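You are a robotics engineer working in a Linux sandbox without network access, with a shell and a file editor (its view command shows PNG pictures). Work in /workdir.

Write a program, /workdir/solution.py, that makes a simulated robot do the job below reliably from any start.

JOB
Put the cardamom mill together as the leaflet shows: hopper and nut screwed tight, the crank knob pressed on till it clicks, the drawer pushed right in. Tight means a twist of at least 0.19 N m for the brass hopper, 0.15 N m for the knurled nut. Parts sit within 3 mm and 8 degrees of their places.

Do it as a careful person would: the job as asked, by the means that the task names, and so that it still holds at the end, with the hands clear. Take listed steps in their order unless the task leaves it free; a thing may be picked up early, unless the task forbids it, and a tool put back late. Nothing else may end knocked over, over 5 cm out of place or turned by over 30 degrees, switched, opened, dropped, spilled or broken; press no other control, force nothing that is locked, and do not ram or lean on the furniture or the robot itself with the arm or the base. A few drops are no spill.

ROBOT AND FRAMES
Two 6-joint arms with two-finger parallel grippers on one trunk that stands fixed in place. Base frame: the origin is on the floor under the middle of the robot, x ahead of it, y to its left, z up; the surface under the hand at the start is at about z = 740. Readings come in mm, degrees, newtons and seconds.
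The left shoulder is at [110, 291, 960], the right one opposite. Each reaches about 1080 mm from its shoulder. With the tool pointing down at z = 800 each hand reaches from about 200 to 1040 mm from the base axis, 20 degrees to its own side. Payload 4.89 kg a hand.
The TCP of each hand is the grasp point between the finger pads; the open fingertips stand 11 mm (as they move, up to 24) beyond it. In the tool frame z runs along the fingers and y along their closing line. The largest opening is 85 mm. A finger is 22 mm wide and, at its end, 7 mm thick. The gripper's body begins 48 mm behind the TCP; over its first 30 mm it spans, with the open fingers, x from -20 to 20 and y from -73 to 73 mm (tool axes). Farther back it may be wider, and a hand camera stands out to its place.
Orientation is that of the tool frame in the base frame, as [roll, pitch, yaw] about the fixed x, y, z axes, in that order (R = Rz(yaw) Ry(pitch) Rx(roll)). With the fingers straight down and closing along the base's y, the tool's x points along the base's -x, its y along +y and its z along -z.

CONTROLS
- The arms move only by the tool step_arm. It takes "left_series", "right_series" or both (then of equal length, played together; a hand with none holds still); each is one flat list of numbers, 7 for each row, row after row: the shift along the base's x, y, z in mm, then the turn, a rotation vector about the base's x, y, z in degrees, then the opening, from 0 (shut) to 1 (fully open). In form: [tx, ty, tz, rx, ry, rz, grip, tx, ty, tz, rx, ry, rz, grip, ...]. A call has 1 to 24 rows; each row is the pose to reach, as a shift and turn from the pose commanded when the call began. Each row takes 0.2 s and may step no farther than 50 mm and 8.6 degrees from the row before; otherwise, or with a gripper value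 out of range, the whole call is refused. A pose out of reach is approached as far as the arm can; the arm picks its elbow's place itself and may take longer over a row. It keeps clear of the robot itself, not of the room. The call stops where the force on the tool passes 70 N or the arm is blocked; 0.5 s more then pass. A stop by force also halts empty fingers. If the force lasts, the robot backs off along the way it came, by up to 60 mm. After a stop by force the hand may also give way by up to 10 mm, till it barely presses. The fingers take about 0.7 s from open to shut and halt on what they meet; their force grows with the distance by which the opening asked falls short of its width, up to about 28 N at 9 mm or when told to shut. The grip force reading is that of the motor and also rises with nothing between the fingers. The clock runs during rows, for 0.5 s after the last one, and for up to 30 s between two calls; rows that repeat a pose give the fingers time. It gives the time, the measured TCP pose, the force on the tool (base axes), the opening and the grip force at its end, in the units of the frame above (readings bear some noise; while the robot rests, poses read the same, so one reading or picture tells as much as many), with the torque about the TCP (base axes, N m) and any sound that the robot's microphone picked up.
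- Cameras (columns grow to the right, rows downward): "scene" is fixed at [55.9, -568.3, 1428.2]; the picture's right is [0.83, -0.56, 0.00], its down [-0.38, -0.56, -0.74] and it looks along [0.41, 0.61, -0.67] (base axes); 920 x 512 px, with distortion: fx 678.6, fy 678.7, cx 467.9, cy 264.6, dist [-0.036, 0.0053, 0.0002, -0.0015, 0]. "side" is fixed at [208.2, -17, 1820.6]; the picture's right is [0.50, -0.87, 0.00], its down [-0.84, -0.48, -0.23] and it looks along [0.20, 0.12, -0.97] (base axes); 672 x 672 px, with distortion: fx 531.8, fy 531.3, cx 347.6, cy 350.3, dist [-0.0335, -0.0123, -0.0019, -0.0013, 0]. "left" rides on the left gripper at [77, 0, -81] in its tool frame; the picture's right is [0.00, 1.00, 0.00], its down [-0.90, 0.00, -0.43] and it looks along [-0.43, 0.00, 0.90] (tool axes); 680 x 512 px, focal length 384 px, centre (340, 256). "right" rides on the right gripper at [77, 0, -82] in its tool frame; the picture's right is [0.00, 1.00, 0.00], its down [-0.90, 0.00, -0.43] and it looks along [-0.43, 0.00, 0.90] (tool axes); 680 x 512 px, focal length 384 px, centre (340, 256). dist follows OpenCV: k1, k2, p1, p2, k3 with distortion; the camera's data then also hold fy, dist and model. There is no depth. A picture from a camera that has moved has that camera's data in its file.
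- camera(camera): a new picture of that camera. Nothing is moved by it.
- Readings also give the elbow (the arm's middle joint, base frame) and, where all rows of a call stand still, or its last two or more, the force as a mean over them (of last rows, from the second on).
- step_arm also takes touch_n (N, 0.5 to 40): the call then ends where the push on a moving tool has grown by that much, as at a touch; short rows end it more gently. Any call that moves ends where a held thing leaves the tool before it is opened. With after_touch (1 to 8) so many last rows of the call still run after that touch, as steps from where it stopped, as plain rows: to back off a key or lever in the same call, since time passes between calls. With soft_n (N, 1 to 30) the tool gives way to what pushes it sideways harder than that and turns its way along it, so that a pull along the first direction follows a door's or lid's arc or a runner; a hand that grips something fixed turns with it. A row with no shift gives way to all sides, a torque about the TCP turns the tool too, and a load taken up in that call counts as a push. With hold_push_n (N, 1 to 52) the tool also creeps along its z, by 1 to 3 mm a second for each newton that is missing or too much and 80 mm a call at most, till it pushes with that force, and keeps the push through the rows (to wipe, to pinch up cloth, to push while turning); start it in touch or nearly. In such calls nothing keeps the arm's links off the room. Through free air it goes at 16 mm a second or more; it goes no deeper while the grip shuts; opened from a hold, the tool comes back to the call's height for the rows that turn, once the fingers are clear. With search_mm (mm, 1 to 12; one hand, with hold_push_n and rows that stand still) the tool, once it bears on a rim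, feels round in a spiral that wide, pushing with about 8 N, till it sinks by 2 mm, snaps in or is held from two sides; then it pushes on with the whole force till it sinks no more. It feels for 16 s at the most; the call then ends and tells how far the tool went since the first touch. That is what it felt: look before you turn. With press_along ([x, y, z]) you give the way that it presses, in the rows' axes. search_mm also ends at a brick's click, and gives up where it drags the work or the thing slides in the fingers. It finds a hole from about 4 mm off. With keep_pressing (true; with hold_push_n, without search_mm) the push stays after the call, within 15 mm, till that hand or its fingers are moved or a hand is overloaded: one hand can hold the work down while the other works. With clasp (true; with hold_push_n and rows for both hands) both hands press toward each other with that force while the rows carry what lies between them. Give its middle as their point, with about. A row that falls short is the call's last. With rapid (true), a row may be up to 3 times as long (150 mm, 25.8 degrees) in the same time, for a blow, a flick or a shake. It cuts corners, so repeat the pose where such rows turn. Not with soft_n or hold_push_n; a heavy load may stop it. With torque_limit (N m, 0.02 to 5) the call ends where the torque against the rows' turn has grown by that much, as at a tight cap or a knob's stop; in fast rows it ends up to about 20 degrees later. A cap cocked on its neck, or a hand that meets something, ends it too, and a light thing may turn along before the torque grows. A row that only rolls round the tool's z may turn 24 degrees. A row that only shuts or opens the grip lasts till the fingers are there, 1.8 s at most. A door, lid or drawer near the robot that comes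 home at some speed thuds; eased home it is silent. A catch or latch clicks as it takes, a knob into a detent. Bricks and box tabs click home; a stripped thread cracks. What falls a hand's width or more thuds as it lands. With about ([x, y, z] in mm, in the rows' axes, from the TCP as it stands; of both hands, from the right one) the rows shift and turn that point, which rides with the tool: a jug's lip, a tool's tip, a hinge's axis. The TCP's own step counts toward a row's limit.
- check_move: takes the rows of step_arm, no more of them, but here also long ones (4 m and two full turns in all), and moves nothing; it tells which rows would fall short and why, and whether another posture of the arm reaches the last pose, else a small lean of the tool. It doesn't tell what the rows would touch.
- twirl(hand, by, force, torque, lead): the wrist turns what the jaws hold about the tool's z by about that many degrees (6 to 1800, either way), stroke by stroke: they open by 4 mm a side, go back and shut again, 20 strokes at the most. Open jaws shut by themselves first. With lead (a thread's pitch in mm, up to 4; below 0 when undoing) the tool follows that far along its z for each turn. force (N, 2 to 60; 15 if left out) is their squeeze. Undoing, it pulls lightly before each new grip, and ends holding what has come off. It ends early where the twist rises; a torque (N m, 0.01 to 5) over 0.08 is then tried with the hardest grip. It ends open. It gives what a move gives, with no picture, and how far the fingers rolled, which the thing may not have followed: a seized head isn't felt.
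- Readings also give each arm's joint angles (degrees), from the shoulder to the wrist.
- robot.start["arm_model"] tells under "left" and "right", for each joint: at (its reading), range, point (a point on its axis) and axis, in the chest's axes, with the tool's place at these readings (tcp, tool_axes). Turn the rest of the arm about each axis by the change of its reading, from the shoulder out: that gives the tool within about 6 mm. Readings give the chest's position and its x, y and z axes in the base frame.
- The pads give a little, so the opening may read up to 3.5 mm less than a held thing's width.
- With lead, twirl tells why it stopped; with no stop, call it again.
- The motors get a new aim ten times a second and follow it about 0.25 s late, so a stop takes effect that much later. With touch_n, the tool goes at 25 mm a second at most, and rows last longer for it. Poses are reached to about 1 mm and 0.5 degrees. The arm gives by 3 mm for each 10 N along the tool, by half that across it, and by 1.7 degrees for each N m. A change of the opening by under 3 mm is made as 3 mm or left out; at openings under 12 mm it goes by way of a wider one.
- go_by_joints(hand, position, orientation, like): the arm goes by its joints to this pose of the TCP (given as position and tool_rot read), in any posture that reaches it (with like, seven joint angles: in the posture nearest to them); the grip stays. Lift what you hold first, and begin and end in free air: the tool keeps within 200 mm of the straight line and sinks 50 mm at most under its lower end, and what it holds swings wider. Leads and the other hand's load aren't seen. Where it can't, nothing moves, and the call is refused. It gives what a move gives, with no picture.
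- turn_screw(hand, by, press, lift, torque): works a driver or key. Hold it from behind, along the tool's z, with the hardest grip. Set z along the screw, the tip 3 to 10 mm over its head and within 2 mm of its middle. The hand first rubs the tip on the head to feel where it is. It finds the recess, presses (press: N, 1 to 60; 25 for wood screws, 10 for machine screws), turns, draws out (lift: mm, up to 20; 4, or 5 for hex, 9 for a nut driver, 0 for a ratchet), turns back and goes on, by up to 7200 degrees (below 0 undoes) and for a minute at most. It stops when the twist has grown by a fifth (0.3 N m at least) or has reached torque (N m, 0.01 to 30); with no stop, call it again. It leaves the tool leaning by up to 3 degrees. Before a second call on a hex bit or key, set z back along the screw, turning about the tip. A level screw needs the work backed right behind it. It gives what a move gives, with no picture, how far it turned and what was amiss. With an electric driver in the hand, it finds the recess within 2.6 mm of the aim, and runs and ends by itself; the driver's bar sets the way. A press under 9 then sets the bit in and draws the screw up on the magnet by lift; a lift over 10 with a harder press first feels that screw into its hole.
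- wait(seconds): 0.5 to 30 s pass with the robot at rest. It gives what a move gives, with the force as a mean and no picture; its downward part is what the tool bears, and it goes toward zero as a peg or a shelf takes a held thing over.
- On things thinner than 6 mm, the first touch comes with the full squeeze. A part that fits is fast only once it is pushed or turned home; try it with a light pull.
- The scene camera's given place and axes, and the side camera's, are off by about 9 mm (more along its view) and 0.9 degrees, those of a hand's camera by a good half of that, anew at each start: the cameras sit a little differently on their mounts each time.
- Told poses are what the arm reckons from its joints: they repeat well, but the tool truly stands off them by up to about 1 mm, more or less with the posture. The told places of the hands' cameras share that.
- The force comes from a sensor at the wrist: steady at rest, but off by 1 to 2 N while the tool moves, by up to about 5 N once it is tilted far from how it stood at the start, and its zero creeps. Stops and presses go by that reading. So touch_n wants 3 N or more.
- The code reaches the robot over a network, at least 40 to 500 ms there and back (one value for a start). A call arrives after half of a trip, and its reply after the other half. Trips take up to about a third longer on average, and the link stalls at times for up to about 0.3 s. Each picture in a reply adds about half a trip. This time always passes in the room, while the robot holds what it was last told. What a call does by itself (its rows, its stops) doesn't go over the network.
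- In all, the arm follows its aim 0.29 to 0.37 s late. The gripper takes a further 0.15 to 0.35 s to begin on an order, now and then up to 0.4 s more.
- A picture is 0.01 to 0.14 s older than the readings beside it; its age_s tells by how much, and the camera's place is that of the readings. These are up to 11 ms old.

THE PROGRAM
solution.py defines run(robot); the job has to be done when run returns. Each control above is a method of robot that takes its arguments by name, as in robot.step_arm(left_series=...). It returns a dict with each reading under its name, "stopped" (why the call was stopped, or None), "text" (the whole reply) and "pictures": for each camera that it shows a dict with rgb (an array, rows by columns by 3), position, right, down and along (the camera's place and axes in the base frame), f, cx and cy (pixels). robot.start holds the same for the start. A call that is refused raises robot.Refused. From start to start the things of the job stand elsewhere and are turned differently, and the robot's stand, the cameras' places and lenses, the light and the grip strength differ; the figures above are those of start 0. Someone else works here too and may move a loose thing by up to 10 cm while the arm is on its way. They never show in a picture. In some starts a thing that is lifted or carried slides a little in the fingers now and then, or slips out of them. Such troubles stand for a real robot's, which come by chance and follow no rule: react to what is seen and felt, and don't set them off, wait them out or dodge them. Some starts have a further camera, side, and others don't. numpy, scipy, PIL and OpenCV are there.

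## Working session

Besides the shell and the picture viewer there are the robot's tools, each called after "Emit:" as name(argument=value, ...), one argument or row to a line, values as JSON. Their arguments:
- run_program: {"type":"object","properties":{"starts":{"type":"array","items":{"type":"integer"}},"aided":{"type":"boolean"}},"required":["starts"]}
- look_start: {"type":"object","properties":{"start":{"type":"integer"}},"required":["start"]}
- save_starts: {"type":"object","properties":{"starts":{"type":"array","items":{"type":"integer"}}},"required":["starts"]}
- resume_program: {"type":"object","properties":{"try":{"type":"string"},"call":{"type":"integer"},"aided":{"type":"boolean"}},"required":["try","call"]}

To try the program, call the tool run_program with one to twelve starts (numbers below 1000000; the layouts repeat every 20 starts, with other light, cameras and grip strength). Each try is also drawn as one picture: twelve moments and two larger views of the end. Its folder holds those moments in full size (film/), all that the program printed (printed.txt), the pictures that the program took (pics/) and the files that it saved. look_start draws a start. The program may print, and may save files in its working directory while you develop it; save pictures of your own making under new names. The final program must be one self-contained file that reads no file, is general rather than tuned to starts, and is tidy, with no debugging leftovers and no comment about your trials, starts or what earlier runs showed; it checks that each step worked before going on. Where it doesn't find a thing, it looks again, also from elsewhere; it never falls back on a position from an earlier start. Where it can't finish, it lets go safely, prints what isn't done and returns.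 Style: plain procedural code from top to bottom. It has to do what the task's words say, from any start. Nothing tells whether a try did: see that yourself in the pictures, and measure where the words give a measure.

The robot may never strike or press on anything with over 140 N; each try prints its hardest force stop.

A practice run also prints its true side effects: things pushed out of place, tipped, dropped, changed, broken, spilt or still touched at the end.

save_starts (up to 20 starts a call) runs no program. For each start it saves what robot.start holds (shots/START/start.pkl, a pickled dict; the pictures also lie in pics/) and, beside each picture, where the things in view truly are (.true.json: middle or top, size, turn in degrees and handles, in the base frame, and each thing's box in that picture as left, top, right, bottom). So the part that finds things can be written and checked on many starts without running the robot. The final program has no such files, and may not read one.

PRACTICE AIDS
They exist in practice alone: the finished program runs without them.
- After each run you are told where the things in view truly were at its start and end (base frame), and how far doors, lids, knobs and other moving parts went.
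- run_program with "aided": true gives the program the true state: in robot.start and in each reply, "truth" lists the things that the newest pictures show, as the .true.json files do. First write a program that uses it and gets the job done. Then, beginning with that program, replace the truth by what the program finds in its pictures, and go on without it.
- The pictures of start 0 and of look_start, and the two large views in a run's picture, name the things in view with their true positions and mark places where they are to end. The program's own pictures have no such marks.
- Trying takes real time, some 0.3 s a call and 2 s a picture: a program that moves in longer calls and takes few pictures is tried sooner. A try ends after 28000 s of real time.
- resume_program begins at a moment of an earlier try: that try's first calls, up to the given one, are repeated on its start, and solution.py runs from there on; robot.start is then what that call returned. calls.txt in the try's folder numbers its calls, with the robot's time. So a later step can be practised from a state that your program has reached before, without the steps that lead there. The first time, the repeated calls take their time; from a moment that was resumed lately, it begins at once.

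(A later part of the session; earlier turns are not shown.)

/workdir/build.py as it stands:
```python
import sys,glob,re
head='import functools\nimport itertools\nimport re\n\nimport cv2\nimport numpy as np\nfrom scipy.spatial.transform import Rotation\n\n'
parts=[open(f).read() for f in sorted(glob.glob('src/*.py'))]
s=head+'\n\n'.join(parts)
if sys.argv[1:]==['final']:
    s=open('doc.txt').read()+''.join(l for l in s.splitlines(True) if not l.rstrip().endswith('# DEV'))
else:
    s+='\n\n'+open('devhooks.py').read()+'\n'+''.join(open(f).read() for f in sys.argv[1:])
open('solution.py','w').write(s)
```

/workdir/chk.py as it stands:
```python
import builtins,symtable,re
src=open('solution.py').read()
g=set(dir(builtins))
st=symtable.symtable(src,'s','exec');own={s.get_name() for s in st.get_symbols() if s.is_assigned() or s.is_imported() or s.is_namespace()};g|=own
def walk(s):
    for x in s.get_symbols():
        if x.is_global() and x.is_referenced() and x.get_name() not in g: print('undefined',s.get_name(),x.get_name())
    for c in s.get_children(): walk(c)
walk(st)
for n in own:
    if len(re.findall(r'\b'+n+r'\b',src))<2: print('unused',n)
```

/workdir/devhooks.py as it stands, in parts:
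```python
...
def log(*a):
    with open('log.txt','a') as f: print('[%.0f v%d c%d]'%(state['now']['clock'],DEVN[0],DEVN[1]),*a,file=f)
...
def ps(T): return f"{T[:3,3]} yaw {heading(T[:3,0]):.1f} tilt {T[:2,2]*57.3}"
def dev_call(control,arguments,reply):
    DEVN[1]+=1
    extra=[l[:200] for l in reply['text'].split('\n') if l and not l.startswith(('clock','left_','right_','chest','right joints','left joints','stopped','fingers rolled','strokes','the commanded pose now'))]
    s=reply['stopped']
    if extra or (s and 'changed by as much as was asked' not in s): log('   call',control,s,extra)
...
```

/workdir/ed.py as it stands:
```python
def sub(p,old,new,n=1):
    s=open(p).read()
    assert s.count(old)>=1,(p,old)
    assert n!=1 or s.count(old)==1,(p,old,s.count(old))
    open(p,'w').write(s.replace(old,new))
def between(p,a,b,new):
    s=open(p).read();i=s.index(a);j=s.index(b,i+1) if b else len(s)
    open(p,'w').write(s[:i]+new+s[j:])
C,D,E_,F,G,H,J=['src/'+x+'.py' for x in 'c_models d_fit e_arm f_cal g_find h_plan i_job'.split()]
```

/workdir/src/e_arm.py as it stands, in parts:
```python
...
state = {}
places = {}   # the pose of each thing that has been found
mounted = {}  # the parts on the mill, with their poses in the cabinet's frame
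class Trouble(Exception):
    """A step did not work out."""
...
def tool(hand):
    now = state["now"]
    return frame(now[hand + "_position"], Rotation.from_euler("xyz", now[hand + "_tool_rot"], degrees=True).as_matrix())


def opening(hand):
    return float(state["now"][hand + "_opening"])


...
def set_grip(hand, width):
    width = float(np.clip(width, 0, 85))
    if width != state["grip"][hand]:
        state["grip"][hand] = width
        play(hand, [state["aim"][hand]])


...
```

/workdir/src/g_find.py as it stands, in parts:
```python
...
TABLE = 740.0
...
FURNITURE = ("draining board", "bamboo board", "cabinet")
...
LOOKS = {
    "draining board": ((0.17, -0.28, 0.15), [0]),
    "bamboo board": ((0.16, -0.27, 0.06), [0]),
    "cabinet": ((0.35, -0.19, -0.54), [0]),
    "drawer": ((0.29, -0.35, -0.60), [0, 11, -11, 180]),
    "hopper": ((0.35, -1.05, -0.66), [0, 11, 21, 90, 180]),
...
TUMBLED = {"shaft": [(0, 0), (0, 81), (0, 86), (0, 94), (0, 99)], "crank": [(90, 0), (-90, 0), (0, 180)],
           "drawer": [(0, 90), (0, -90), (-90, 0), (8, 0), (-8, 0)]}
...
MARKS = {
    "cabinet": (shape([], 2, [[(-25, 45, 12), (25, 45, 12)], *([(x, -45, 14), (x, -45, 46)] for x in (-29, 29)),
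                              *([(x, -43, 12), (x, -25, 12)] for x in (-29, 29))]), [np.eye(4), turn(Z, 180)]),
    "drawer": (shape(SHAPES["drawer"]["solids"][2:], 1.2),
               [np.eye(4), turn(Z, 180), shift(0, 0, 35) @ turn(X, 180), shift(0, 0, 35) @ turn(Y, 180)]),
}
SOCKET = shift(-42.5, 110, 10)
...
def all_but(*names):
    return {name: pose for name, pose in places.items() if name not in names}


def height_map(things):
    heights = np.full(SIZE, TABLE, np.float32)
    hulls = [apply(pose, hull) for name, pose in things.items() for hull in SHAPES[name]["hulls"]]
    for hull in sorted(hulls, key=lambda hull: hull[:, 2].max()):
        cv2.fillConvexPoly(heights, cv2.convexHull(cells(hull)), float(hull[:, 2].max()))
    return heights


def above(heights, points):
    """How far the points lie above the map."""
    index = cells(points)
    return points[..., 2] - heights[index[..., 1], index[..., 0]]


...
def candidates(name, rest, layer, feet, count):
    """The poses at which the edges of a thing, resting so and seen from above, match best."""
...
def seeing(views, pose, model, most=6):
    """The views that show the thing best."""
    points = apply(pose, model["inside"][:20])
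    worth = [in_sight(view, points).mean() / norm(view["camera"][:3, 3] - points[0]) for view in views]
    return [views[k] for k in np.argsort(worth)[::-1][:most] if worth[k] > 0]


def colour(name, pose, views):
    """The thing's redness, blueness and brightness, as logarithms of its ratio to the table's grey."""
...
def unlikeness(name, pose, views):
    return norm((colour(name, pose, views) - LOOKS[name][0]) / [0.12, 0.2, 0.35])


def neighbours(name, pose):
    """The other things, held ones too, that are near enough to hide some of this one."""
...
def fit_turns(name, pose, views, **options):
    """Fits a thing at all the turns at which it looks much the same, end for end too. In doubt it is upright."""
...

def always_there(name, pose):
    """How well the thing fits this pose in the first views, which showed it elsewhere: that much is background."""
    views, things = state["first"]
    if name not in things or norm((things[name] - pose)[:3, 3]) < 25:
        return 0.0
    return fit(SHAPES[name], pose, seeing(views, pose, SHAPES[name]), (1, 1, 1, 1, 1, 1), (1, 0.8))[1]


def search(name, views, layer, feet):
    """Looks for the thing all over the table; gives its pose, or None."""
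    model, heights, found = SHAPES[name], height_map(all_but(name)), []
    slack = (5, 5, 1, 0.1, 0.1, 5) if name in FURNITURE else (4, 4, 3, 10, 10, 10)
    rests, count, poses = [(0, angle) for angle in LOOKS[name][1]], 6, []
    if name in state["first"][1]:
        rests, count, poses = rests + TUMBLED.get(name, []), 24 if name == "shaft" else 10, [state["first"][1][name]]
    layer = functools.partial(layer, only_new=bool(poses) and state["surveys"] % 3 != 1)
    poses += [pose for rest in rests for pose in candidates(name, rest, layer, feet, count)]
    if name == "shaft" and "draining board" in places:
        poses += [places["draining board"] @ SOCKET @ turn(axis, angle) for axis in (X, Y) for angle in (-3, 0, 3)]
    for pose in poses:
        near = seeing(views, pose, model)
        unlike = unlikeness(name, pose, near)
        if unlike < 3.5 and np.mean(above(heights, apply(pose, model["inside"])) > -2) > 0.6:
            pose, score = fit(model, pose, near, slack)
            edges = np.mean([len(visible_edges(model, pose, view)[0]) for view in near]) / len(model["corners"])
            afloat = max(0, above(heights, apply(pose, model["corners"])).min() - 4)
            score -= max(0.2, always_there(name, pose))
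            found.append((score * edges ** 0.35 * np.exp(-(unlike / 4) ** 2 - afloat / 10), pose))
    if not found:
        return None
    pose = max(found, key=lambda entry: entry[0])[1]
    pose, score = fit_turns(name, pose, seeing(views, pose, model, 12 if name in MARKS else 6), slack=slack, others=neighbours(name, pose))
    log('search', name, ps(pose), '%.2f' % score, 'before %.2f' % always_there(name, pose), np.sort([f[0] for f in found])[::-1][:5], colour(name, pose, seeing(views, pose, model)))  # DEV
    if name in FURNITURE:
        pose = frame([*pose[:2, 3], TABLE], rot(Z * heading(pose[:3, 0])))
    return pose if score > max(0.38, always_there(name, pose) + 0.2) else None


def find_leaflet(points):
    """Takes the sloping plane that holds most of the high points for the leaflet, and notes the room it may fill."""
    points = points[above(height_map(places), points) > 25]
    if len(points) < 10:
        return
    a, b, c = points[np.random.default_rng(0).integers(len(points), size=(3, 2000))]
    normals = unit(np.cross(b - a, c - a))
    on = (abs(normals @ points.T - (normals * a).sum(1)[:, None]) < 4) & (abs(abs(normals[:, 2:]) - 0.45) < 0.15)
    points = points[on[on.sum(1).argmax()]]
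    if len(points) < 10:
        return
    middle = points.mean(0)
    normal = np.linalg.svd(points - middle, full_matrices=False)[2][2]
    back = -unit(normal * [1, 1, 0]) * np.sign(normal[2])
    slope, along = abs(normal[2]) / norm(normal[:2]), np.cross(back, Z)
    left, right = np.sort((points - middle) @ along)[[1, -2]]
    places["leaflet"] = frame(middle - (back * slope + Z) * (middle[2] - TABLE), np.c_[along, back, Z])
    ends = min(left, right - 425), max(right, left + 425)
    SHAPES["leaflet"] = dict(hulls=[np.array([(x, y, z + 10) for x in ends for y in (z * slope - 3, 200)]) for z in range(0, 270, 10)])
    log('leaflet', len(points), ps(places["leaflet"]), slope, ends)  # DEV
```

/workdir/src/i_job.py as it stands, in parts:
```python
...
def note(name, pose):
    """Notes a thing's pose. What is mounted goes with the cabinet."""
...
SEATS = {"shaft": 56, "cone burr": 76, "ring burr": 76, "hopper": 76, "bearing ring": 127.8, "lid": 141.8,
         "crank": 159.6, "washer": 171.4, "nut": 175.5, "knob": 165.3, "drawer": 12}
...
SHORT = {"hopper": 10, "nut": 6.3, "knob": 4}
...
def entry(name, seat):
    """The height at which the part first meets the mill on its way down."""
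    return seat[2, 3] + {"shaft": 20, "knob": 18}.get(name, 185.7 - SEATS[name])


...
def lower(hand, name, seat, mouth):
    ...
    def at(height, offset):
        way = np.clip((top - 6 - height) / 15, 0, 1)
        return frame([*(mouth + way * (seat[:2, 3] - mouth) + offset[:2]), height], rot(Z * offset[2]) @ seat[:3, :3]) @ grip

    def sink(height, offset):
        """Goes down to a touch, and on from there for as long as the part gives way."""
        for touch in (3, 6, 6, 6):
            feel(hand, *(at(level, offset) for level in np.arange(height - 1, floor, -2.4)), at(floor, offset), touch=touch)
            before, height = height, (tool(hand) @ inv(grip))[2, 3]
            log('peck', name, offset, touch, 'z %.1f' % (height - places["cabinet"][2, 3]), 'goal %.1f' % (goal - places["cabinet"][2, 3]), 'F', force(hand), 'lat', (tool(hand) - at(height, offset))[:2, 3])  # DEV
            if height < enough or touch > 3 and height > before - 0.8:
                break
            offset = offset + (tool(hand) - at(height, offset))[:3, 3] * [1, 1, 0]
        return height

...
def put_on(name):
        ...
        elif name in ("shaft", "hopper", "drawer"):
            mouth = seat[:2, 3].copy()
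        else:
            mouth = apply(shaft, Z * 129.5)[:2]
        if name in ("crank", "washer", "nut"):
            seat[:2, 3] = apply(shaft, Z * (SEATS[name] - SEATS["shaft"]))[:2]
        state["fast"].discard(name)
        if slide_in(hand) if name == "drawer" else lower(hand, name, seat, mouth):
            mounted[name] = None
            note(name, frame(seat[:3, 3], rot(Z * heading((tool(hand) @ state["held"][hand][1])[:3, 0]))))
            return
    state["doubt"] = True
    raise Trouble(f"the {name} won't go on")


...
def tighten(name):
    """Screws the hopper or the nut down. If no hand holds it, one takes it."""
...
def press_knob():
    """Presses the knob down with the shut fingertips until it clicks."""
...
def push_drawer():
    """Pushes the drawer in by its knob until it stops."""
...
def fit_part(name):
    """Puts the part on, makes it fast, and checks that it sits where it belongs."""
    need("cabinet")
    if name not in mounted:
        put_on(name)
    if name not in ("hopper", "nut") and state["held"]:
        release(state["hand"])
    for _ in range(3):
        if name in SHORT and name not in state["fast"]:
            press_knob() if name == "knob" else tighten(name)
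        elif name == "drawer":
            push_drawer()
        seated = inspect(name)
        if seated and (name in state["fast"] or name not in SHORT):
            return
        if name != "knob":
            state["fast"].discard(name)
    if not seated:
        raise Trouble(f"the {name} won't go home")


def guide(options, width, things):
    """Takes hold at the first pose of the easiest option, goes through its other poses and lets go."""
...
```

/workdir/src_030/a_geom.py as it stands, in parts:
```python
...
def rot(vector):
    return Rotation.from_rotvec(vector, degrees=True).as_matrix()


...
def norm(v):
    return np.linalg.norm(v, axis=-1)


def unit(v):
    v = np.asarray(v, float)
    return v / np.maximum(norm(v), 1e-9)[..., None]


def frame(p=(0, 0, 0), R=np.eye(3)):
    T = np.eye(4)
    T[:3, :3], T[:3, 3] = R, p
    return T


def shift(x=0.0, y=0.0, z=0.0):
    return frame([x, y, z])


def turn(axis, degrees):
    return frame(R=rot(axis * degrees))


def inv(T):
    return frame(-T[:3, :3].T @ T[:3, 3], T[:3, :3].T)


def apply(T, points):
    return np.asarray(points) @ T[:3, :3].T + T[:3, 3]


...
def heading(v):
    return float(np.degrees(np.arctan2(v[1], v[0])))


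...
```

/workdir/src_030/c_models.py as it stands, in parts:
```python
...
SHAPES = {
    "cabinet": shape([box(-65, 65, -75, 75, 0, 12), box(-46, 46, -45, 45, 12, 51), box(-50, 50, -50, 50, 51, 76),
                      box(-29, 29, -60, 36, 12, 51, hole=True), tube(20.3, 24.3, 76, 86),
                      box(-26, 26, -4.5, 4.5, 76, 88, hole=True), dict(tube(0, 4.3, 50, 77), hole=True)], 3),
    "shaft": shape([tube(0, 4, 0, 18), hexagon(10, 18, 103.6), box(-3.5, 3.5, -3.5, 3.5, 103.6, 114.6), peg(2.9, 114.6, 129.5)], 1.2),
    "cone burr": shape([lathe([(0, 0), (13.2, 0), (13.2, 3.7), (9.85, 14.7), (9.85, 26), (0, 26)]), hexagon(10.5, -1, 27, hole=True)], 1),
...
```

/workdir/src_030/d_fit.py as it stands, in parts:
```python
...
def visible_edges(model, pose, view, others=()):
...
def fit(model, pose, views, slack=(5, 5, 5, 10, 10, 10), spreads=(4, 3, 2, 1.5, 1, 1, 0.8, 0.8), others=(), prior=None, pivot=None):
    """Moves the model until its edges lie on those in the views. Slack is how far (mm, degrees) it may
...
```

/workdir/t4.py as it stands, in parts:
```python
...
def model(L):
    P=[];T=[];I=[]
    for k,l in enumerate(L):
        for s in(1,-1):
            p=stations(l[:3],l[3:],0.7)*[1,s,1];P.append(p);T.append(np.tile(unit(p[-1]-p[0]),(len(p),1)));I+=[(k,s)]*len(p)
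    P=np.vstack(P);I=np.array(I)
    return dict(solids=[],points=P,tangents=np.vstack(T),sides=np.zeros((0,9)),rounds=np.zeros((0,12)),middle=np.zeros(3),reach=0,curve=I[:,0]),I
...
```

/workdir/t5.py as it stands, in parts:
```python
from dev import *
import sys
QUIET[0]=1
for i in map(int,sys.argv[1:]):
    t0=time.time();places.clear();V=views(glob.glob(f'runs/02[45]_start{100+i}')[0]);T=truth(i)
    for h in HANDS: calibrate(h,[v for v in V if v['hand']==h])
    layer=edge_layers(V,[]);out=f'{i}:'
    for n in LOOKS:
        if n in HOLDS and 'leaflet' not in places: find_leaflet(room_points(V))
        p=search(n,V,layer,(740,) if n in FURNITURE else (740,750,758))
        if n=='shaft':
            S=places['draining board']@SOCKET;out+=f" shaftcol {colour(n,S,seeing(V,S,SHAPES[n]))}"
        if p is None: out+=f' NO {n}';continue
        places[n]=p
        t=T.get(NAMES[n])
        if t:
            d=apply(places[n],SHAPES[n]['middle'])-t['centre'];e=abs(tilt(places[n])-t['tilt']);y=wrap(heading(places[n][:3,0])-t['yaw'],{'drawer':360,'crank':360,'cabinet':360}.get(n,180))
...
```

```bash
cd /workdir && cat > p35.py <<'E'
from ed import *
between(G,'def always_there','def find_leaflet','''def search(name, views, layer, feet):
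    """Looks for the thing all over the table; gives its pose, or None. One that has gone from its first place may lie
    any way up, and in two surveys out of three it is looked for only among what the first views didn't show."""
    model, heights, (first_views, first_places) = SHAPES[name], height_map(all_but(name)), state["first"]
    slack = (5, 5, 1, 0.1, 0.1, 5) if name in FURNITURE else (4, 4, 3, 10, 10, 10)
    only_new = name in first_places and state["surveys"] % 3 != 1

    def background(pose):
        if not only_new or norm((first_places[name] - pose)[:3, 3]) < 25:
            return 0.18
        return max(0.18, fit(model, pose, seeing(first_views, pose, model), (1, 1, 1, 1, 1, 1), (1, 0.8))[1])

    rests, count, poses, found = [(0, angle) for angle in LOOKS[name][1]], 6, [], []
    if name in first_places:
        rests, count, poses = rests + TUMBLED.get(name, []), 24 if name == "shaft" else 10, [first_places[name]]
    if name == "shaft" and "draining board" in places:
        poses += [places["draining board"] @ SOCKET @ turn(axis, angle) for axis in (X, Y) for angle in (-3, 0, 3)]
    for rest in rests:
        poses += candidates(name, rest, functools.partial(layer, only_new=only_new), feet, count)
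    for pose in poses:
        near = seeing(views, pose, model)
        unlike = unlikeness(name, pose, near)
        if unlike < 3.5 and np.mean(above(heights, apply(pose, model["inside"])) > -2) > 0.6:
            pose, score = fit(model, pose, near, slack)
            edges = np.mean([len(visible_edges(model, pose, view)[0]) for view in near]) / len(model["corners"])
            afloat = max(0, above(heights, apply(pose, model["corners"])).min() - 4)
            found.append(((score - background(pose)) * edges ** 0.35 * np.exp(-(unlike / 4) ** 2 - afloat / 10), pose))
    if not found:
        return None
    pose = max(found, key=lambda entry: entry[0])[1]
    near = seeing(views, pose, model, 12 if name in MARKS else 6)
    pose, score = fit_turns(name, pose, near, slack=slack, others=neighbours(name, pose))
    log('search', name, ps(pose), '%.2f' % score, 'before %.2f' % background(pose), np.sort([f[0] for f in found])[::-1][:5], colour(name, pose, seeing(views, pose, model)))  # DEV
    if name in FURNITURE:
        pose = frame([*pose[:2, 3], TABLE], rot(Z * heading(pose[:3, 0])))
    return pose if score > background(pose) + 0.2 else None


''')
sub(J,'''            mounted[name] = None
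            note(name, frame(seat[:3, 3], rot(Z * heading((tool(hand) @ state["held"][hand][1])[:3, 0]))))
''','''            places[name] = frame(seat[:3, 3], rot(Z * heading((tool(hand) @ state["held"][hand][1])[:3, 0])))
            mounted[name] = inv(places["cabinet"]) @ places[name]
''')
sub(J,'''        if name in SHORT and name not in state["fast"]:
            press_knob() if name == "knob" else tighten(name)
        elif name == "drawer":
            push_drawer()
''','''        if name in ("hopper", "nut") and name not in state["fast"]:
            tighten(name)
        elif name == "knob" and name not in state["fast"]:
            press_knob()
        elif name == "drawer":
            push_drawer()
''')
sub(J,'''    if not seated:
        raise Trouble(f"the {name} won't go home")
''','''    if not seated:
        if name in SHORT and name not in state["fast"] and mounted[name][2, 3] > SEATS[name] + SHORT[name] - 1.5:
            del mounted[name]  # it never took, so it is put on anew
        raise Trouble(f"the {name} won't go home")
''')
sub(J,'''*(at(level, offset) for level in np.arange(height - 1, floor, -2.4))''','''*(at(z, offset) for z in np.arange(height - 1, floor, -2.4))''')
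sub('devhooks.py',"'the commanded pose now'","'the commanded pose now','hardest press','stops so far'")
E
python3 p35.py; export OMP_NUM_THREADS=1 OPENBLAS_NUM_THREADS=1; python3 t5.py 0 1 2 3 4 5 6 7 8 9 > /tmp/a.txt 2>&1 & python3 t5.py 10 11 12 13 14 15 16 17 18 19 > /tmp/b.txt 2>&1; wait; cat /tmp/a.txt /tmp/b.txt
```

```text
0: shaftcol [ 0.16 -0.17 -0.21] 33s
1: shaftcol [ 0.17 -0.25 -0.23] 34s
2: shaftcol [ 0.15 -0.24 -0.25] 31s
3: shaftcol [ 0.15 -0.19 -0.29] 43s
4: shaftcol [ 0.17 -0.23 -0.25] 45s
5: shaftcol [ 0.18 -0.24 -0.26] 43s
6: shaftcol [ 0.17 -0.22 -0.29] 45s
7: shaftcol [ 0.17 -0.22 -0.29] 49s
8: shaftcol [ 0.17 -0.18 -0.22] 32s
9: shaftcol [ 0.19 -0.28 -0.28] 45s
10: shaftcol [ 0.18 -0.23 -0.26] 34s
11: shaftcol [ 0.17 -0.23 -0.2 ] 37s
12: shaftcol [ 0.14 -0.14 -0.24] 32s
13: shaftcol [ 0.18 -0.31 -0.15] 39s
14: shaftcol [ 0.17 -0.25 -0.38] 43s
15: shaftcol [ 0.18 -0.26 -0.27] 39s
16: shaftcol [ 0.15 -0.17 -0.32] 44s
17: [crank [ 1.  -1.2 -2.3] t0 y-1] shaftcol [ 0.16 -0.2  -0.23] 42s
18: shaftcol [ 0.17 -0.24 -0.2 ] 37s
19: shaftcol [ 0.13 -0.15 -0.18] 46s
```

```bash
cd /workdir && cat > droptest.py <<'E'
# practice only: opens the fingers once per part on the first carry, to exercise the recovery
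MAXFAIL=16
DROPPED={'cone burr','ring burr','lid','washer','knob','bearing ring'};_travel=travel
RNG=np.random.default_rng(int(abs(hash(os.getcwd()))%100000))
def travel(hand,goal):
    if hand in state['held'] and state['tag'].endswith('_put') and state['held'][hand][0] not in DROPPED:
        name=state['held'][hand][0];DROPPED.add(name)
        a=state['aim'][hand];d=(goal-a)[:3,3]*[1,1,0];far=RNG.uniform(0,min(130,max(5,norm(d)-130)))
        up=shift(0,0,RNG.uniform(40,70) if name!='shaft' else 30)@a
        if name!='shaft': up[:3,:3]=rot(up[:3,1 if name!='drawer' else 0]*RNG.uniform(-35,35))@up[:3,:3]
        _travel(hand,frame(unit(d)*far+RNG.normal(0,8,3)*[1,1,0])@up)
        log('DROP',name,tool(hand)[:3,3]);state['held'].pop(hand)
        set_grip(hand,opening(hand)+14)
        raise Trouble(f'the {name} was dropped for practice')
    _travel(hand,goal)
E
python3 build.py droptest.py && python3 chk.py
```

```text
unused json
unused run
```

Emit:
run_program(
  starts=[125,132,134,136,127,130,123,139],
)

```text
start 125: the program ran to its end; ended at 2054 s after 965 calls; force stops 0; side effects: none; picture: runs/031_start125/film.png
truly, at the start (base frame, mm): mill cabinet middle [533.0, -39.0, 783.0], turned -62.0 degrees; mill shaft middle [565.0, -233.0, 815.0], turned -90.0 degrees; cone burr middle [414.0, -383.0, 753.0], turned -131.0 degrees; ring burr middle [662.0, 225.0, 751.0], turned -5.0 degrees; bearing ring middle [467.0, 162.0, 757.0], turned 173.0 degrees; hopper lid middle [347.0, 250.0, 755.0], turned -59.0 degrees; crank arm middle [529.0, -389.0, 758.0], turned 98.0 degrees; thick washer middle [415.0, -233.0, 760.0], turned -90.0 degrees; mill drawer middle [323.0, 117.0, 767.0], turned -96.0 degrees; brass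 hopper middle [551.0, 332.0, 769.0], turned -49.0 degrees; knurled nut middle [490.0, -233.0, 757.0], turned 90.0 degrees; crank knob middle [474.0, -339.0, 763.0], turned -60.0 degrees; draining board middle [455.0, -275.0, 753.0], turned -90.0 degrees; leaflet middle [758.0, -38.0, 873.0], turned -91.0 degrees; bamboo board middle [452.0, 187.0, 745.0], turned -85.0 degrees
truly, at the end (base frame, mm): mill cabinet middle [548.0, -38.0, 783.0], turned -78.0 degrees; mill shaft middle [547.0, -39.0, 861.0], turned 163.0 degrees; cone burr middle [548.0, -38.0, 829.0], turned -16.0 degrees; ring burr middle [549.0, -39.0, 827.0], turned -76.0 degrees; bearing ring middle [547.0, -39.0, 875.0], turned -92.0 degrees; hopper lid middle [546.0, -40.0, 887.0], turned -51.0 degrees; crank arm middle [541.0, -74.0, 911.0], turned -100.0 degrees; thick washer middle [547.0, -41.0, 914.0], turned 96.0 degrees; mill drawer middle [533.0, -41.0, 771.0], turned -78.0 degrees; brass hopper middle [548.0, -38.0, 845.0], turned -92.0 degrees; knurled nut middle [546.0, -41.0, 923.0], turned -42.0 degrees; crank knob middle [534.0, -109.0, 922.0], turned 103.0 degrees
shaft: the shaft was dropped for practice
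cone burr: the cone burr isn't where it was
hopper: the hopper was dropped for practice
crank: the crank was dropped for practice
nut: the nut was dropped for practice
drawer: the drawer isn't where it was
drawer: the drawer was dropped for practice
drawer: the drawer isn't where it was
drawer: the right arm was held up
drawer: the cabinet isn't where it was
The mill is put together.

start 132: the program ran to its end; ended at 1766 s after 786 calls; force stops 0; side effects: none; picture: runs/031_start132/film.png
truly, at the start (base frame, mm): mill cabinet middle [725.0, 8.0, 783.0], turned 174.0 degrees; mill shaft middle [715.0, -183.0, 815.0], turned -90.0 degrees; cone burr middle [485.0, -324.0, 753.0], turned 164.0 degrees; ring burr middle [718.0, 175.0, 761.0], turned 77.0 degrees; bearing ring middle [623.0, 186.0, 757.0], turned -90.0 degrees; hopper lid middle [620.0, 348.0, 751.0], turned -92.0 degrees; crank arm middle [772.0, -327.0, 752.0], turned 2.0 degrees; thick washer middle [565.0, -183.0, 760.0], turned -90.0 degrees; mill drawer middle [503.0, 168.0, 767.0], turned -4.0 degrees; brass hopper middle [708.0, 279.0, 779.0], turned 90.0 degrees; knurled nut middle [605.0, -259.0, 757.0], turned 9.0 degrees; crank knob middle [611.0, -338.0, 753.0], turned -154.0 degrees; bamboo board middle [603.0, 235.0, 745.0], turned -90.0 degrees; draining board middle [605.0, -225.0, 753.0], turned -90.0 degrees; leaflet middle [955.0, 6.0, 873.0], turned -99.0 degrees
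truly, at the end (base frame, mm): mill cabinet middle [725.0, 8.0, 783.0], turned 162.0 degrees; mill shaft middle [723.0, 8.0, 861.0], turned -116.0 degrees; cone burr middle [724.0, 8.0, 829.0], turned -125.0 degrees; ring burr middle [724.0, 8.0, 827.0], turned 161.0 degrees; bearing ring middle [724.0, 8.0, 875.0], turned -20.0 degrees; hopper lid middle [723.0, 8.0, 887.0], turned -97.0 degrees; crank arm middle [690.0, 19.0, 911.0], turned 161.0 degrees; thick washer middle [721.0, 8.0, 914.0], turned 9.0 degrees; mill drawer middle [730.0, 22.0, 771.0], turned 163.0 degrees; brass hopper middle [725.0, 8.0, 845.0], turned 157.0 degrees; knurled nut middle [721.0, 8.0, 923.0], turned 161.0 degrees; crank knob middle [655.0, 31.0, 921.0], turned -40.0 degrees
shaft: the shaft was dropped for practice
shaft: the shaft slipped out
shaft: the shaft slipped out
hopper: the hopper was dropped for practice
crank: the crank was dropped for practice
nut: the nut was dropped for practice
drawer: the drawer was dropped for practice
The mill is put together.

start 134: the program ran to its end; ended at 1742 s after 923 calls; force stops 0; side effects: none; picture: runs/031_start134/film.png
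truly, at the start (base frame, mm): mill cabinet middle [511.0, 4.0, 783.0], turned -84.0 degrees; mill shaft middle [565.0, -183.0, 815.0], turned -90.0 degrees; cone burr middle [489.0, -344.0, 751.0], turned 169.0 degrees; ring burr middle [622.0, 329.0, 756.0], turned -138.0 degrees; bearing ring middle [339.0, 138.0, 757.0], turned -154.0 degrees; hopper lid middle [417.0, 407.0, 745.0], turned 69.0 degrees; crank arm middle [407.0, -328.0, 752.0], turned 175.0 degrees; thick washer middle [415.0, -183.0, 760.0], turned -90.0 degrees; mill drawer middle [477.0, 178.0, 767.0], turned 15.0 degrees; brass hopper middle [513.0, 293.0, 779.0], turned 135.0 degrees; knurled nut middle [490.0, -183.0, 757.0], turned 90.0 degrees; crank knob middle [490.0, -267.0, 767.0], turned 90.0 degrees; leaflet middle [739.0, -55.0, 873.0], turned -89.0 degrees; draining board middle [455.0, -225.0, 753.0], turned -90.0 degrees; bamboo board middle [456.0, 224.0, 745.0], turned -87.0 degrees
truly, at the end (base frame, mm): mill cabinet middle [511.0, 4.0, 783.0], turned -89.0 degrees; mill shaft middle [511.0, 4.0, 861.0], turned 93.0 degrees; cone burr middle [511.0, 4.0, 829.0], turned -94.0 degrees; ring burr middle [511.0, 4.0, 827.0], turned 90.0 degrees; bearing ring middle [511.0, 4.0, 875.0], turned 91.0 degrees; hopper lid middle [511.0, 4.0, 887.0], turned 91.0 degrees; crank arm middle [509.0, 39.0, 910.0], turned 93.0 degrees; thick washer middle [511.0, 4.0, 914.0], turned -70.0 degrees; mill drawer middle [477.0, 178.0, 767.0], turned 15.0 degrees; brass hopper middle [511.0, 4.0, 845.0], turned 13.0 degrees; knurled nut middle [520.0, -126.0, 747.0], turned -159.0 degrees; crank knob middle [490.0, -267.0, 767.0], turned 90.0 degrees
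shaft: the shaft was dropped for practice
cone burr: the cone burr slipped out
hopper: the hopper was dropped for practice
bearing ring: the grip on the bearing ring failed
crank: the crank was dropped for practice
crank: the right arm can't get there
crank: the crank isn't where it was
nut: the nut was dropped for practice
nut: there is no way to take the nut
nut: there is no way to take the nut
nut: there is no way to take the nut
nut: there is no way to take the nut
nut: there is no way to take the nut
nut: there is no way to take the nut
nut: there is no way to take the nut
nut: there is no way to take the nut
Not done: nut, knob, crank's direction, drawer

start 136: the program ran to its end; ended at 1837 s after 884 calls; force stops 0; side effects: none; picture: runs/031_start136/film.png
truly, at the start (base frame, mm): mill cabinet middle [538.0, -111.0, 783.0], turned -54.0 degrees; mill shaft middle [565.0, -283.0, 815.0], turned -90.0 degrees; cone burr middle [379.0, -441.0, 753.0], turned 129.0 degrees; ring burr middle [589.0, 101.0, 761.0], turned 156.0 degrees; bearing ring middle [475.0, 87.0, 757.0], turned -90.0 degrees; hopper lid middle [353.0, 212.0, 755.0], turned 2.0 degrees; crank arm middle [573.0, -426.0, 758.0], turned 164.0 degrees; thick washer middle [415.0, -283.0, 760.0], turned -90.0 degrees; mill drawer middle [351.0, 74.0, 767.0], turned 69.0 degrees; brass hopper middle [539.0, 241.0, 777.0], turned -18.0 degrees; knurled nut middle [492.0, -268.0, 757.0], turned -97.0 degrees; crank knob middle [418.0, -387.0, 763.0], turned -121.0 degrees; draining board middle [455.0, -325.0, 753.0], turned -90.0 degrees; bamboo board middle [455.0, 135.0, 745.0], turned -90.0 degrees; leaflet middle [801.0, -167.0, 873.0], turned -82.0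 degrees
truly, at the end (base frame, mm): mill cabinet middle [539.0, -111.0, 783.0], turned -69.0 degrees; mill shaft middle [539.0, -111.0, 861.0], turned -75.0 degrees; cone burr middle [539.0, -111.0, 829.0], turned -8.0 degrees; ring burr middle [538.0, -111.0, 827.0], turned 113.0 degrees; bearing ring middle [539.0, -111.0, 875.0], turned -72.0 degrees; hopper lid middle [538.0, -111.0, 887.0], turned 10.0 degrees; crank arm middle [552.0, -143.0, 911.0], turned -68.0 degrees; thick washer middle [539.0, -112.0, 914.0], turned 111.0 degrees; mill drawer middle [525.0, -117.0, 771.0], turned -69.0 degrees; brass hopper middle [539.0, -111.0, 845.0], turned 36.0 degrees; knurled nut middle [539.0, -112.0, 923.0], turned 113.0 degrees; crank knob middle [565.0, -177.0, 922.0], turned 76.0 degrees
shaft: the shaft was dropped for practice
hopper: the hopper was dropped for practice
lid: the lid slipped out
crank: the crank was dropped for practice
nut: the nut was dropped for practice
knob: the knob won't go on
drawer: the drawer was dropped for practice
The mill is put together.

start 127: the program ran to its end; ended at 1752 s after 781 calls; force stops 0; side effects: none; picture: runs/031_start127/film.png
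truly, at the start (base frame, mm): mill cabinet middle [570.0, 8.0, 783.0], turned -117.0 degrees; mill shaft middle [615.0, -183.0, 815.0], turned -90.0 degrees; cone burr middle [639.0, -278.0, 763.0], turned -95.0 degrees; ring burr middle [671.0, 280.0, 751.0], turned 44.0 degrees; bearing ring middle [490.0, 189.0, 757.0], turned -100.0 degrees; hopper lid middle [477.0, 398.0, 745.0], turned 104.0 degrees; crank arm middle [460.0, -344.0, 752.0], turned 10.0 degrees; thick washer middle [465.0, -183.0, 760.0], turned -90.0 degrees; mill drawer middle [364.0, 229.0, 767.0], turned -147.0 degrees; brass hopper middle [590.0, 266.0, 779.0], turned 80.0 degrees; knurled nut middle [556.0, -217.0, 757.0], turned 79.0 degrees; crank knob middle [506.0, -273.0, 763.0], turned -58.0 degrees; bamboo board middle [479.0, 240.0, 745.0], turned -100.0 degrees; leaflet middle [845.0, -83.0, 873.0], turned -71.0 degrees; draining board middle [505.0, -225.0, 753.0], turned -90.0 degrees
truly, at the end (base frame, mm): mill cabinet middle [572.0, 8.0, 783.0], turned -128.0 degrees; mill shaft middle [572.0, 7.0, 861.0], turned 44.0 degrees; cone burr middle [572.0, 8.0, 829.0], turned 49.0 degrees; ring burr middle [572.0, 8.0, 827.0], turned -128.0 degrees; bearing ring middle [572.0, 7.0, 875.0], turned -136.0 degrees; hopper lid middle [572.0, 7.0, 887.0], turned 21.0 degrees; crank arm middle [550.0, -20.0, 911.0], turned -129.0 degrees; thick washer middle [572.0, 7.0, 914.0], turned 83.0 degrees; mill drawer middle [560.0, 17.0, 771.0], turned -128.0 degrees; brass hopper middle [572.0, 8.0, 845.0], turned 46.0 degrees; knurled nut middle [571.0, 6.0, 923.0], turned -97.0 degrees; crank knob middle [527.0, -48.0, 922.0], turned 109.0 degrees
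shaft: the shaft was dropped for practice
ring burr: the ring burr isn't where it was
hopper: the hopper was dropped for practice
hopper: the hopper isn't where it was
crank: the crank was dropped for practice
nut: the nut was dropped for practice
drawer: the drawer was dropped for practice
The mill is put together.

start 130: the program ran to its end; ended at 1761 s after 769 calls; force stops 0; side effects: none; picture: runs/031_start130/film.png
truly, at the start (base frame, mm): mill cabinet middle [515.0, 33.0, 783.0], turned 3.0 degrees; mill shaft middle [531.0, -140.0, 815.0], turned -93.0 degrees; cone burr middle [349.0, -272.0, 758.0], turned -28.0 degrees; ring burr middle [590.0, 362.0, 751.0], turned -83.0 degrees; bearing ring middle [437.0, 219.0, 757.0], turned -20.0 degrees; hopper lid middle [410.0, 453.0, 745.0], turned 29.0 degrees; crank arm middle [560.0, -277.0, 752.0], turned 15.0 degrees; thick washer middle [381.0, -133.0, 760.0], turned -93.0 degrees; mill drawer middle [275.0, 222.0, 767.0], turned -166.0 degrees; brass hopper middle [482.0, 308.0, 779.0], turned -165.0 degrees; knurled nut middle [427.0, -173.0, 757.0], turned 173.0 degrees; crank knob middle [439.0, -331.0, 753.0], turned 110.0 degrees; bamboo board middle [405.0, 285.0, 745.0], turned -90.0 degrees; leaflet middle [754.0, 69.0, 873.0], turned -83.0 degrees; draining board middle [419.0, -177.0, 753.0], turned -93.0 degrees
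truly, at the end (base frame, mm): mill cabinet middle [516.0, 32.0, 783.0], turned -7.0 degrees; mill shaft middle [516.0, 32.0, 861.0], turned -104.0 degrees; cone burr middle [516.0, 32.0, 829.0], turned 145.0 degrees; ring burr middle [515.0, 32.0, 827.0], turned -7.0 degrees; bearing ring middle [516.0, 32.0, 875.0], turned -7.0 degrees; hopper lid middle [516.0, 33.0, 887.0], turned 62.0 degrees; crank arm middle [550.0, 28.0, 912.0], turned -7.0 degrees; thick washer middle [516.0, 32.0, 914.0], turned -142.0 degrees; mill drawer middle [515.0, 17.0, 771.0], turned -7.0 degrees; brass hopper middle [516.0, 32.0, 845.0], turned -115.0 degrees; knurled nut middle [516.0, 32.0, 923.0], turned 134.0 degrees; crank knob middle [586.0, 23.0, 923.0], turned 63.0 degrees
shaft: the shaft was dropped for practice
cone burr: the cone burr slipped out
hopper: the hopper was dropped for practice
bearing ring: there is no way to take the bearing ring
crank: the crank was dropped for practice
nut: the nut was dropped for practice
nut: the nut slipped out
drawer: the drawer was dropped for practice
The mill is put together.

start 123: the program ran to its end; ended at 1132 s after 462 calls; force stops 0; side effects: none; picture: runs/031_start123/film.png
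truly, at the start (base frame, mm): mill cabinet middle [677.0, -21.0, 783.0], turned 67.0 degrees; mill shaft middle [715.0, -183.0, 815.0], turned -90.0 degrees; cone burr middle [705.0, -352.0, 753.0], turned 105.0 degrees; ring burr middle [714.0, 188.0, 761.0], turned -88.0 degrees; bearing ring middle [642.0, 213.0, 757.0], turned 7.0 degrees; hopper lid middle [607.0, 314.0, 755.0], turned -13.0 degrees; crank arm middle [515.0, -324.0, 752.0], turned 1.0 degrees; thick washer middle [565.0, -183.0, 760.0], turned -90.0 degrees; mill drawer middle [487.0, 222.0, 767.0], turned 151.0 degrees; brass hopper middle [712.0, 281.0, 779.0], turned 92.0 degrees; knurled nut middle [566.0, -251.0, 757.0], turned -50.0 degrees; crank knob middle [643.0, -321.0, 758.0], turned -86.0 degrees; draining board middle [605.0, -225.0, 753.0], turned -90.0 degrees; bamboo board middle [608.0, 233.0, 745.0], turned -88.0 degrees; leaflet middle [948.0, 36.0, 873.0], turned -102.0 degrees
truly, at the end (base frame, mm): mill cabinet middle [641.0, -6.0, 783.0], turned 55.0 degrees; mill shaft middle [621.0, -119.0, 745.0], turned 75.0 degrees; cone burr middle [705.0, -352.0, 753.0], turned 105.0 degrees; ring burr middle [714.0, 188.0, 761.0], turned -88.0 degrees; bearing ring middle [642.0, 213.0, 757.0], turned 7.0 degrees; hopper lid middle [607.0, 314.0, 755.0], turned -13.0 degrees; crank arm middle [515.0, -324.0, 752.0], turned 1.0 degrees; thick washer middle [565.0, -183.0, 760.0], turned -90.0 degrees; mill drawer middle [487.0, 222.0, 767.0], turned 151.0 degrees; brass hopper middle [712.0, 281.0, 779.0], turned 92.0 degrees; knurled nut middle [566.0, -251.0, 757.0], turned -50.0 degrees; crank knob middle [643.0, -321.0, 758.0], turned -85.0 degrees
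shaft: the shaft was dropped for practice
shaft: the grip on the shaft failed
shaft: the grip on the shaft failed
shaft: there is no way to take the shaft
shaft: there is no way to take the shaft
shaft: there is no way to take the shaft
shaft: there is no way to take the shaft
shaft: there is no way to take the shaft
shaft: there is no way to take the shaft
shaft: there is no way to take the shaft
shaft: the grip on the shaft failed
shaft: there is no way to take the shaft
Not done: shaft, cone burr, ring burr, hopper, bearing ring, lid, crank, washer, nut, knob, crank's direction, drawer

start 139: the program ran to its end; ended at 1868 s after 829 calls; force stops 0; side effects: none; picture: runs/031_start139/film.png
truly, at the start (base frame, mm): mill cabinet middle [759.0, -30.0, 783.0], turned 9.0 degrees; mill shaft middle [843.0, -188.0, 815.0], turned -93.0 degrees; cone burr middle [802.0, -361.0, 753.0], turned -112.0 degrees; ring burr middle [830.0, 194.0, 761.0], turned 113.0 degrees; bearing ring middle [543.0, 140.0, 755.0], turned 155.0 degrees; hopper lid middle [686.0, 389.0, 745.0], turned 94.0 degrees; crank arm middle [619.0, -361.0, 752.0], turned -22.0 degrees; thick washer middle [693.0, -181.0, 760.0], turned -93.0 degrees; mill drawer middle [662.0, 195.0, 767.0], turned -106.0 degrees; brass hopper middle [810.0, 308.0, 779.0], turned -44.0 degrees; knurled nut middle [738.0, -172.0, 757.0], turned -73.0 degrees; crank knob middle [800.0, -301.0, 763.0], turned -95.0 degrees; bamboo board middle [695.0, 232.0, 745.0], turned -92.0 degrees; draining board middle [731.0, -225.0, 753.0], turned -93.0 degrees
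truly, at the end (base frame, mm): mill cabinet middle [757.0, -31.0, 783.0], turned 6.0 degrees; mill shaft middle [758.0, -31.0, 861.0], turned 180.0 degrees; cone burr middle [757.0, -30.0, 829.0], turned 128.0 degrees; ring burr middle [757.0, -30.0, 827.0], turned -176.0 degrees; bearing ring middle [757.0, -31.0, 875.0], turned -173.0 degrees; hopper lid middle [757.0, -31.0, 887.0], turned 120.0 degrees; crank arm middle [792.0, -27.0, 912.0], turned 7.0 degrees; thick washer middle [758.0, -31.0, 914.0], turned -178.0 degrees; mill drawer middle [758.0, -46.0, 771.0], turned 6.0 degrees; brass hopper middle [757.0, -31.0, 845.0], turned 160.0 degrees; knurled nut middle [758.0, -31.0, 923.0], turned -168.0 degrees; crank knob middle [828.0, -23.0, 923.0], turned 89.0 degrees
shaft: the shaft was dropped for practice
shaft: there is no way to take the shaft
hopper: the hopper was dropped for practice
lid: the lid isn't where it was
crank: the crank was dropped for practice
nut: the nut was dropped for practice
drawer: the drawer was dropped for practice
The mill is put together.
```

```bash
cd /workdir; python3 sumlog.py runs/031_start125 runs/031_start132 runs/031_start123 | cut -c1-330
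```

```text
##### runs/031_start125 [2046 v227 c582] ins

  <survey 0> 
  57 v12 cabinet: cab0.48 
  108 v14 shaft: c.54 R c.50 
   !!! 144 v17 shaft the shaft was dropped for practice 
  <survey 147> 
  197 v29 shaft: c.57 R c.59 h.69/.69 z56.8 far0.2(.62) 
  269 v35 cone: c.55 R c.11 
   !!! 285 v38 cone burr the cone burr isn't where it was 
  <survey 289> 
  340 v50 cone: c.58 R c.48 h.56/.58 z103.1 far0.8(.59) 
  401 v56 ring: c.70 L c.68 h.60/.62 z83.7 >76.7 far0.0(.78) 
  453 v62 hopper: c.72 L c.70 
   !!! 480 v65 hopper the hopper was dropped for practice 
  <survey 484> 
  534 v77 hopper: c.70 L(stage) c.71 
  591 v80 hopper: c.70 L c.69 h.62/.62 z83.1 far0.9(.65) 
  693 v86 bearing: c.65 L c.63 h.61/.63 z133.2 >132.7 z133.1 >132.8 z131.7 >131.6 z133.1 >132.2 >132.0 z131.9 >131.8 z133.7 >132.8 >132.4 z130.9 >130.6 far0.5(.61) 
  772 v92 lid: c.68 L c.75 h.71/.73 z143.0 far1.3(.74) 
  813 v98 crank: c.66 R c.66 
   !!! 842 v101 crank the crank was dropped for practice 
  <survey 846> 
  897 v113 crank: c.66 R c.65 h.60/.60 z173.9 >173.4 z173.2 >173.1 z173.0 >172.8 z173.3 >173.2 z174.2 >173.1 >173.3 z174.3 >174.3 z174.1 >174.1 z174.1 >174.1 z172.5 >172.0 z165.2 >165.0 z165.7 >165.4 z164.2 >163.7 z165.1 >163.5 >163.0 z164.1 >163.6 z164.0 >163.6 z162.6 far1.6(.60) 
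  1045 v119 washer: c.69 R c.61 h.69/.69 z174.3 far1.3(.66) 
  1081 v125 nut: c.60 R c.61 
   !!! 1102 v128 nut the nut was dropped for practice 
  <survey 1106> 
  1156 v140 nut: c.63 R c.63 h.61/.62 z182.1 far1.1(.60) 
  1395 v147 knob: c.77 R c.84 h.71/.71 z168.1 {step_arm None ['heard: snap']} far0.4(.68) 
  1453 v153 crank: off-148.4 [-131.7 37.94] off1.8 [ 0.32 -2.25] off0.1 [ 1.05 -0.11] 
  1500 v159 drawer: c.40 R c.35 
   !!! 1512 v162 drawer the drawer isn't where it was 
  <survey 1518> 
  1568 v174 drawer: c.60 L c.64 
   !!! 1621 v177 drawer the drawer was dropped for practice 
  <survey 1626> 
  1676 v189 drawer: c.65 L c.34 
   !!! 1731 v192 drawer the drawer isn't where it was 
  <survey 1739> 
  1789 v204 drawer: c.62 R(stage) c.70 
  1858 v207 drawer: c.61 R c.63 h.70/.72 y-89.57 y-68.69 y-89.63 y-89.34 y-60.71 
   !!! 1928 v211 drawer the right arm was held up cab0.37 
   !!! 1961 v213 drawer the cabinet isn't where it was 
  <survey 1968> cab0.50 far0.2(.60)
##### runs/031_start132 [1759 v198 c447] ins

  <survey 0> 
  60 v12 cabinet: 
  104 v14 shaft: c.77 R c.71 
   !!! 133 v17 shaft the shaft was dropped for practice 
  <survey 137> 
  189 v29 shaft: c.68 R(stage) c.74 
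  264 v32 shaft: c.74 R c.66 {step_arm stopped in row 5 (right hand): the held thing left the tool; the commanded pose is now the measured one []} 
   !!! 286 v35 shaft the shaft slipped out 
  <survey 290> 
  342 v47 shaft: c.73 R c.63 {step_arm stopped in row 4 (right hand): the held thing left the tool; the commanded pose is now the measured one []} 
   !!! 397 v50 shaft the shaft slipped out 
  <survey 402> 
  453 v62 shaft: c.71 R c.63 h.73/.73 z56.6 far-0.0(.69) 
  530 v68 cone: c.54 R c.59 h.55/.61 z101.7 far1.6(.63) 
  582 v74 ring: c.66 L c.69 h.61/.61 z77.3 far0.3(.78) 
  642 v80 hopper: c.71 L c.65 
   !!! 666 v83 hopper the hopper was dropped for practice 
  <survey 670> 
  722 v95 hopper: c.71 L c.70 h.67/.67 z82.7 far0.8(.62) 
  847 v101 bearing: c.67 L c.73 h.65/.65 z128.5 far1.1(.63) 
  893 v107 lid: c.73 L c.74 h.64/.67 z142.8 far1.4(.80) 
  938 v113 crank: c.74 R c.72 
   !!! 966 v116 crank the crank was dropped for practice 
  <survey 971> 
  1023 v128 crank: c.66 R(stage) c.67 
  1088 v131 crank: c.65 R c.66 h.68/.69 z160.6 far1.2(.74) 
  1130 v137 washer: c.72 R c.67 h.60/.63 z173.8 far0.6(.62) 
  1169 v143 nut: c.63 R c.68 
   !!! 1193 v146 nut the nut was dropped for practice 
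  <survey 1197> 
  1248 v158 nut: c.63 R c.71 h.62/.62 z181.7 far0.2(.61) 
  1482 v165 knob: c.86 R c.89 h.80/.81 z166.4 {step_arm None ['heard: snap']} far-0.3(.71) 
  1545 v171 crank: off87.2 [-66.43 -73.01] off5.6 [ 1.87 -6.99] off-0.2 [2.95 0.23] 
  1590 v177 drawer: c.55 L c.62 
   !!! 1614 v180 drawer the drawer was dropped for practice 
  <survey 1619> 
  1673 v192 drawer: c.63 L c.65 h.73/.73 y-52.55 far0.5(.59)
##### runs/031_start123 [1098 v161 c250] TRO

  <survey 0> 
  54 v12 cabinet: {shift cabinet by [-0. 40. -0.] yaw -12.0 tilt [ 0. -0.]} 
  119 v15 cabinet: 
  136 v17 shaft: c.65 R c.68 
   !!! 165 v20 shaft the shaft was dropped for practice 
  <survey 169> 
  216 v32 shaft: c.72 R(stage) c.74 
   !!! 271 v35 shaft the grip on the shaft failed 
  <survey 275> 
  323 v47 shaft: c.73 R(stage) c.75 
   !!! 378 v50 shaft the grip on the shaft failed 
  <survey 383> 
  430 v62 shaft: 
   !!! 430 v62 shaft there is no way to take the shaft 
  <survey 464> 
  510 v74 shaft: 
   !!! 510 v74 shaft there is no way to take the shaft 
  <survey 545> 
  591 v86 shaft: 
   !!! 591 v86 shaft there is no way to take the shaft 
  <survey 625> 
  670 v98 shaft: 
   !!! 670 v98 shaft there is no way to take the shaft 
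  <survey 704> 
  750 v110 shaft: 
   !!! 750 v110 shaft there is no way to take the shaft 
  <survey 785> 
  830 v122 shaft: 
   !!! 830 v122 shaft there is no way to take the shaft 
  <survey 865> 
  911 v134 shaft: 
   !!! 911 v134 shaft there is no way to take the shaft 
  <survey 945> 
  991 v146 shaft: c.71 R(stage) c.71 
   !!! 1047 v149 shaft the grip on the shaft failed 
  <survey 1052> 
  1098 v161 shaft: 
   !!! 1098 v161 shaft there is no way to take the shaft
```

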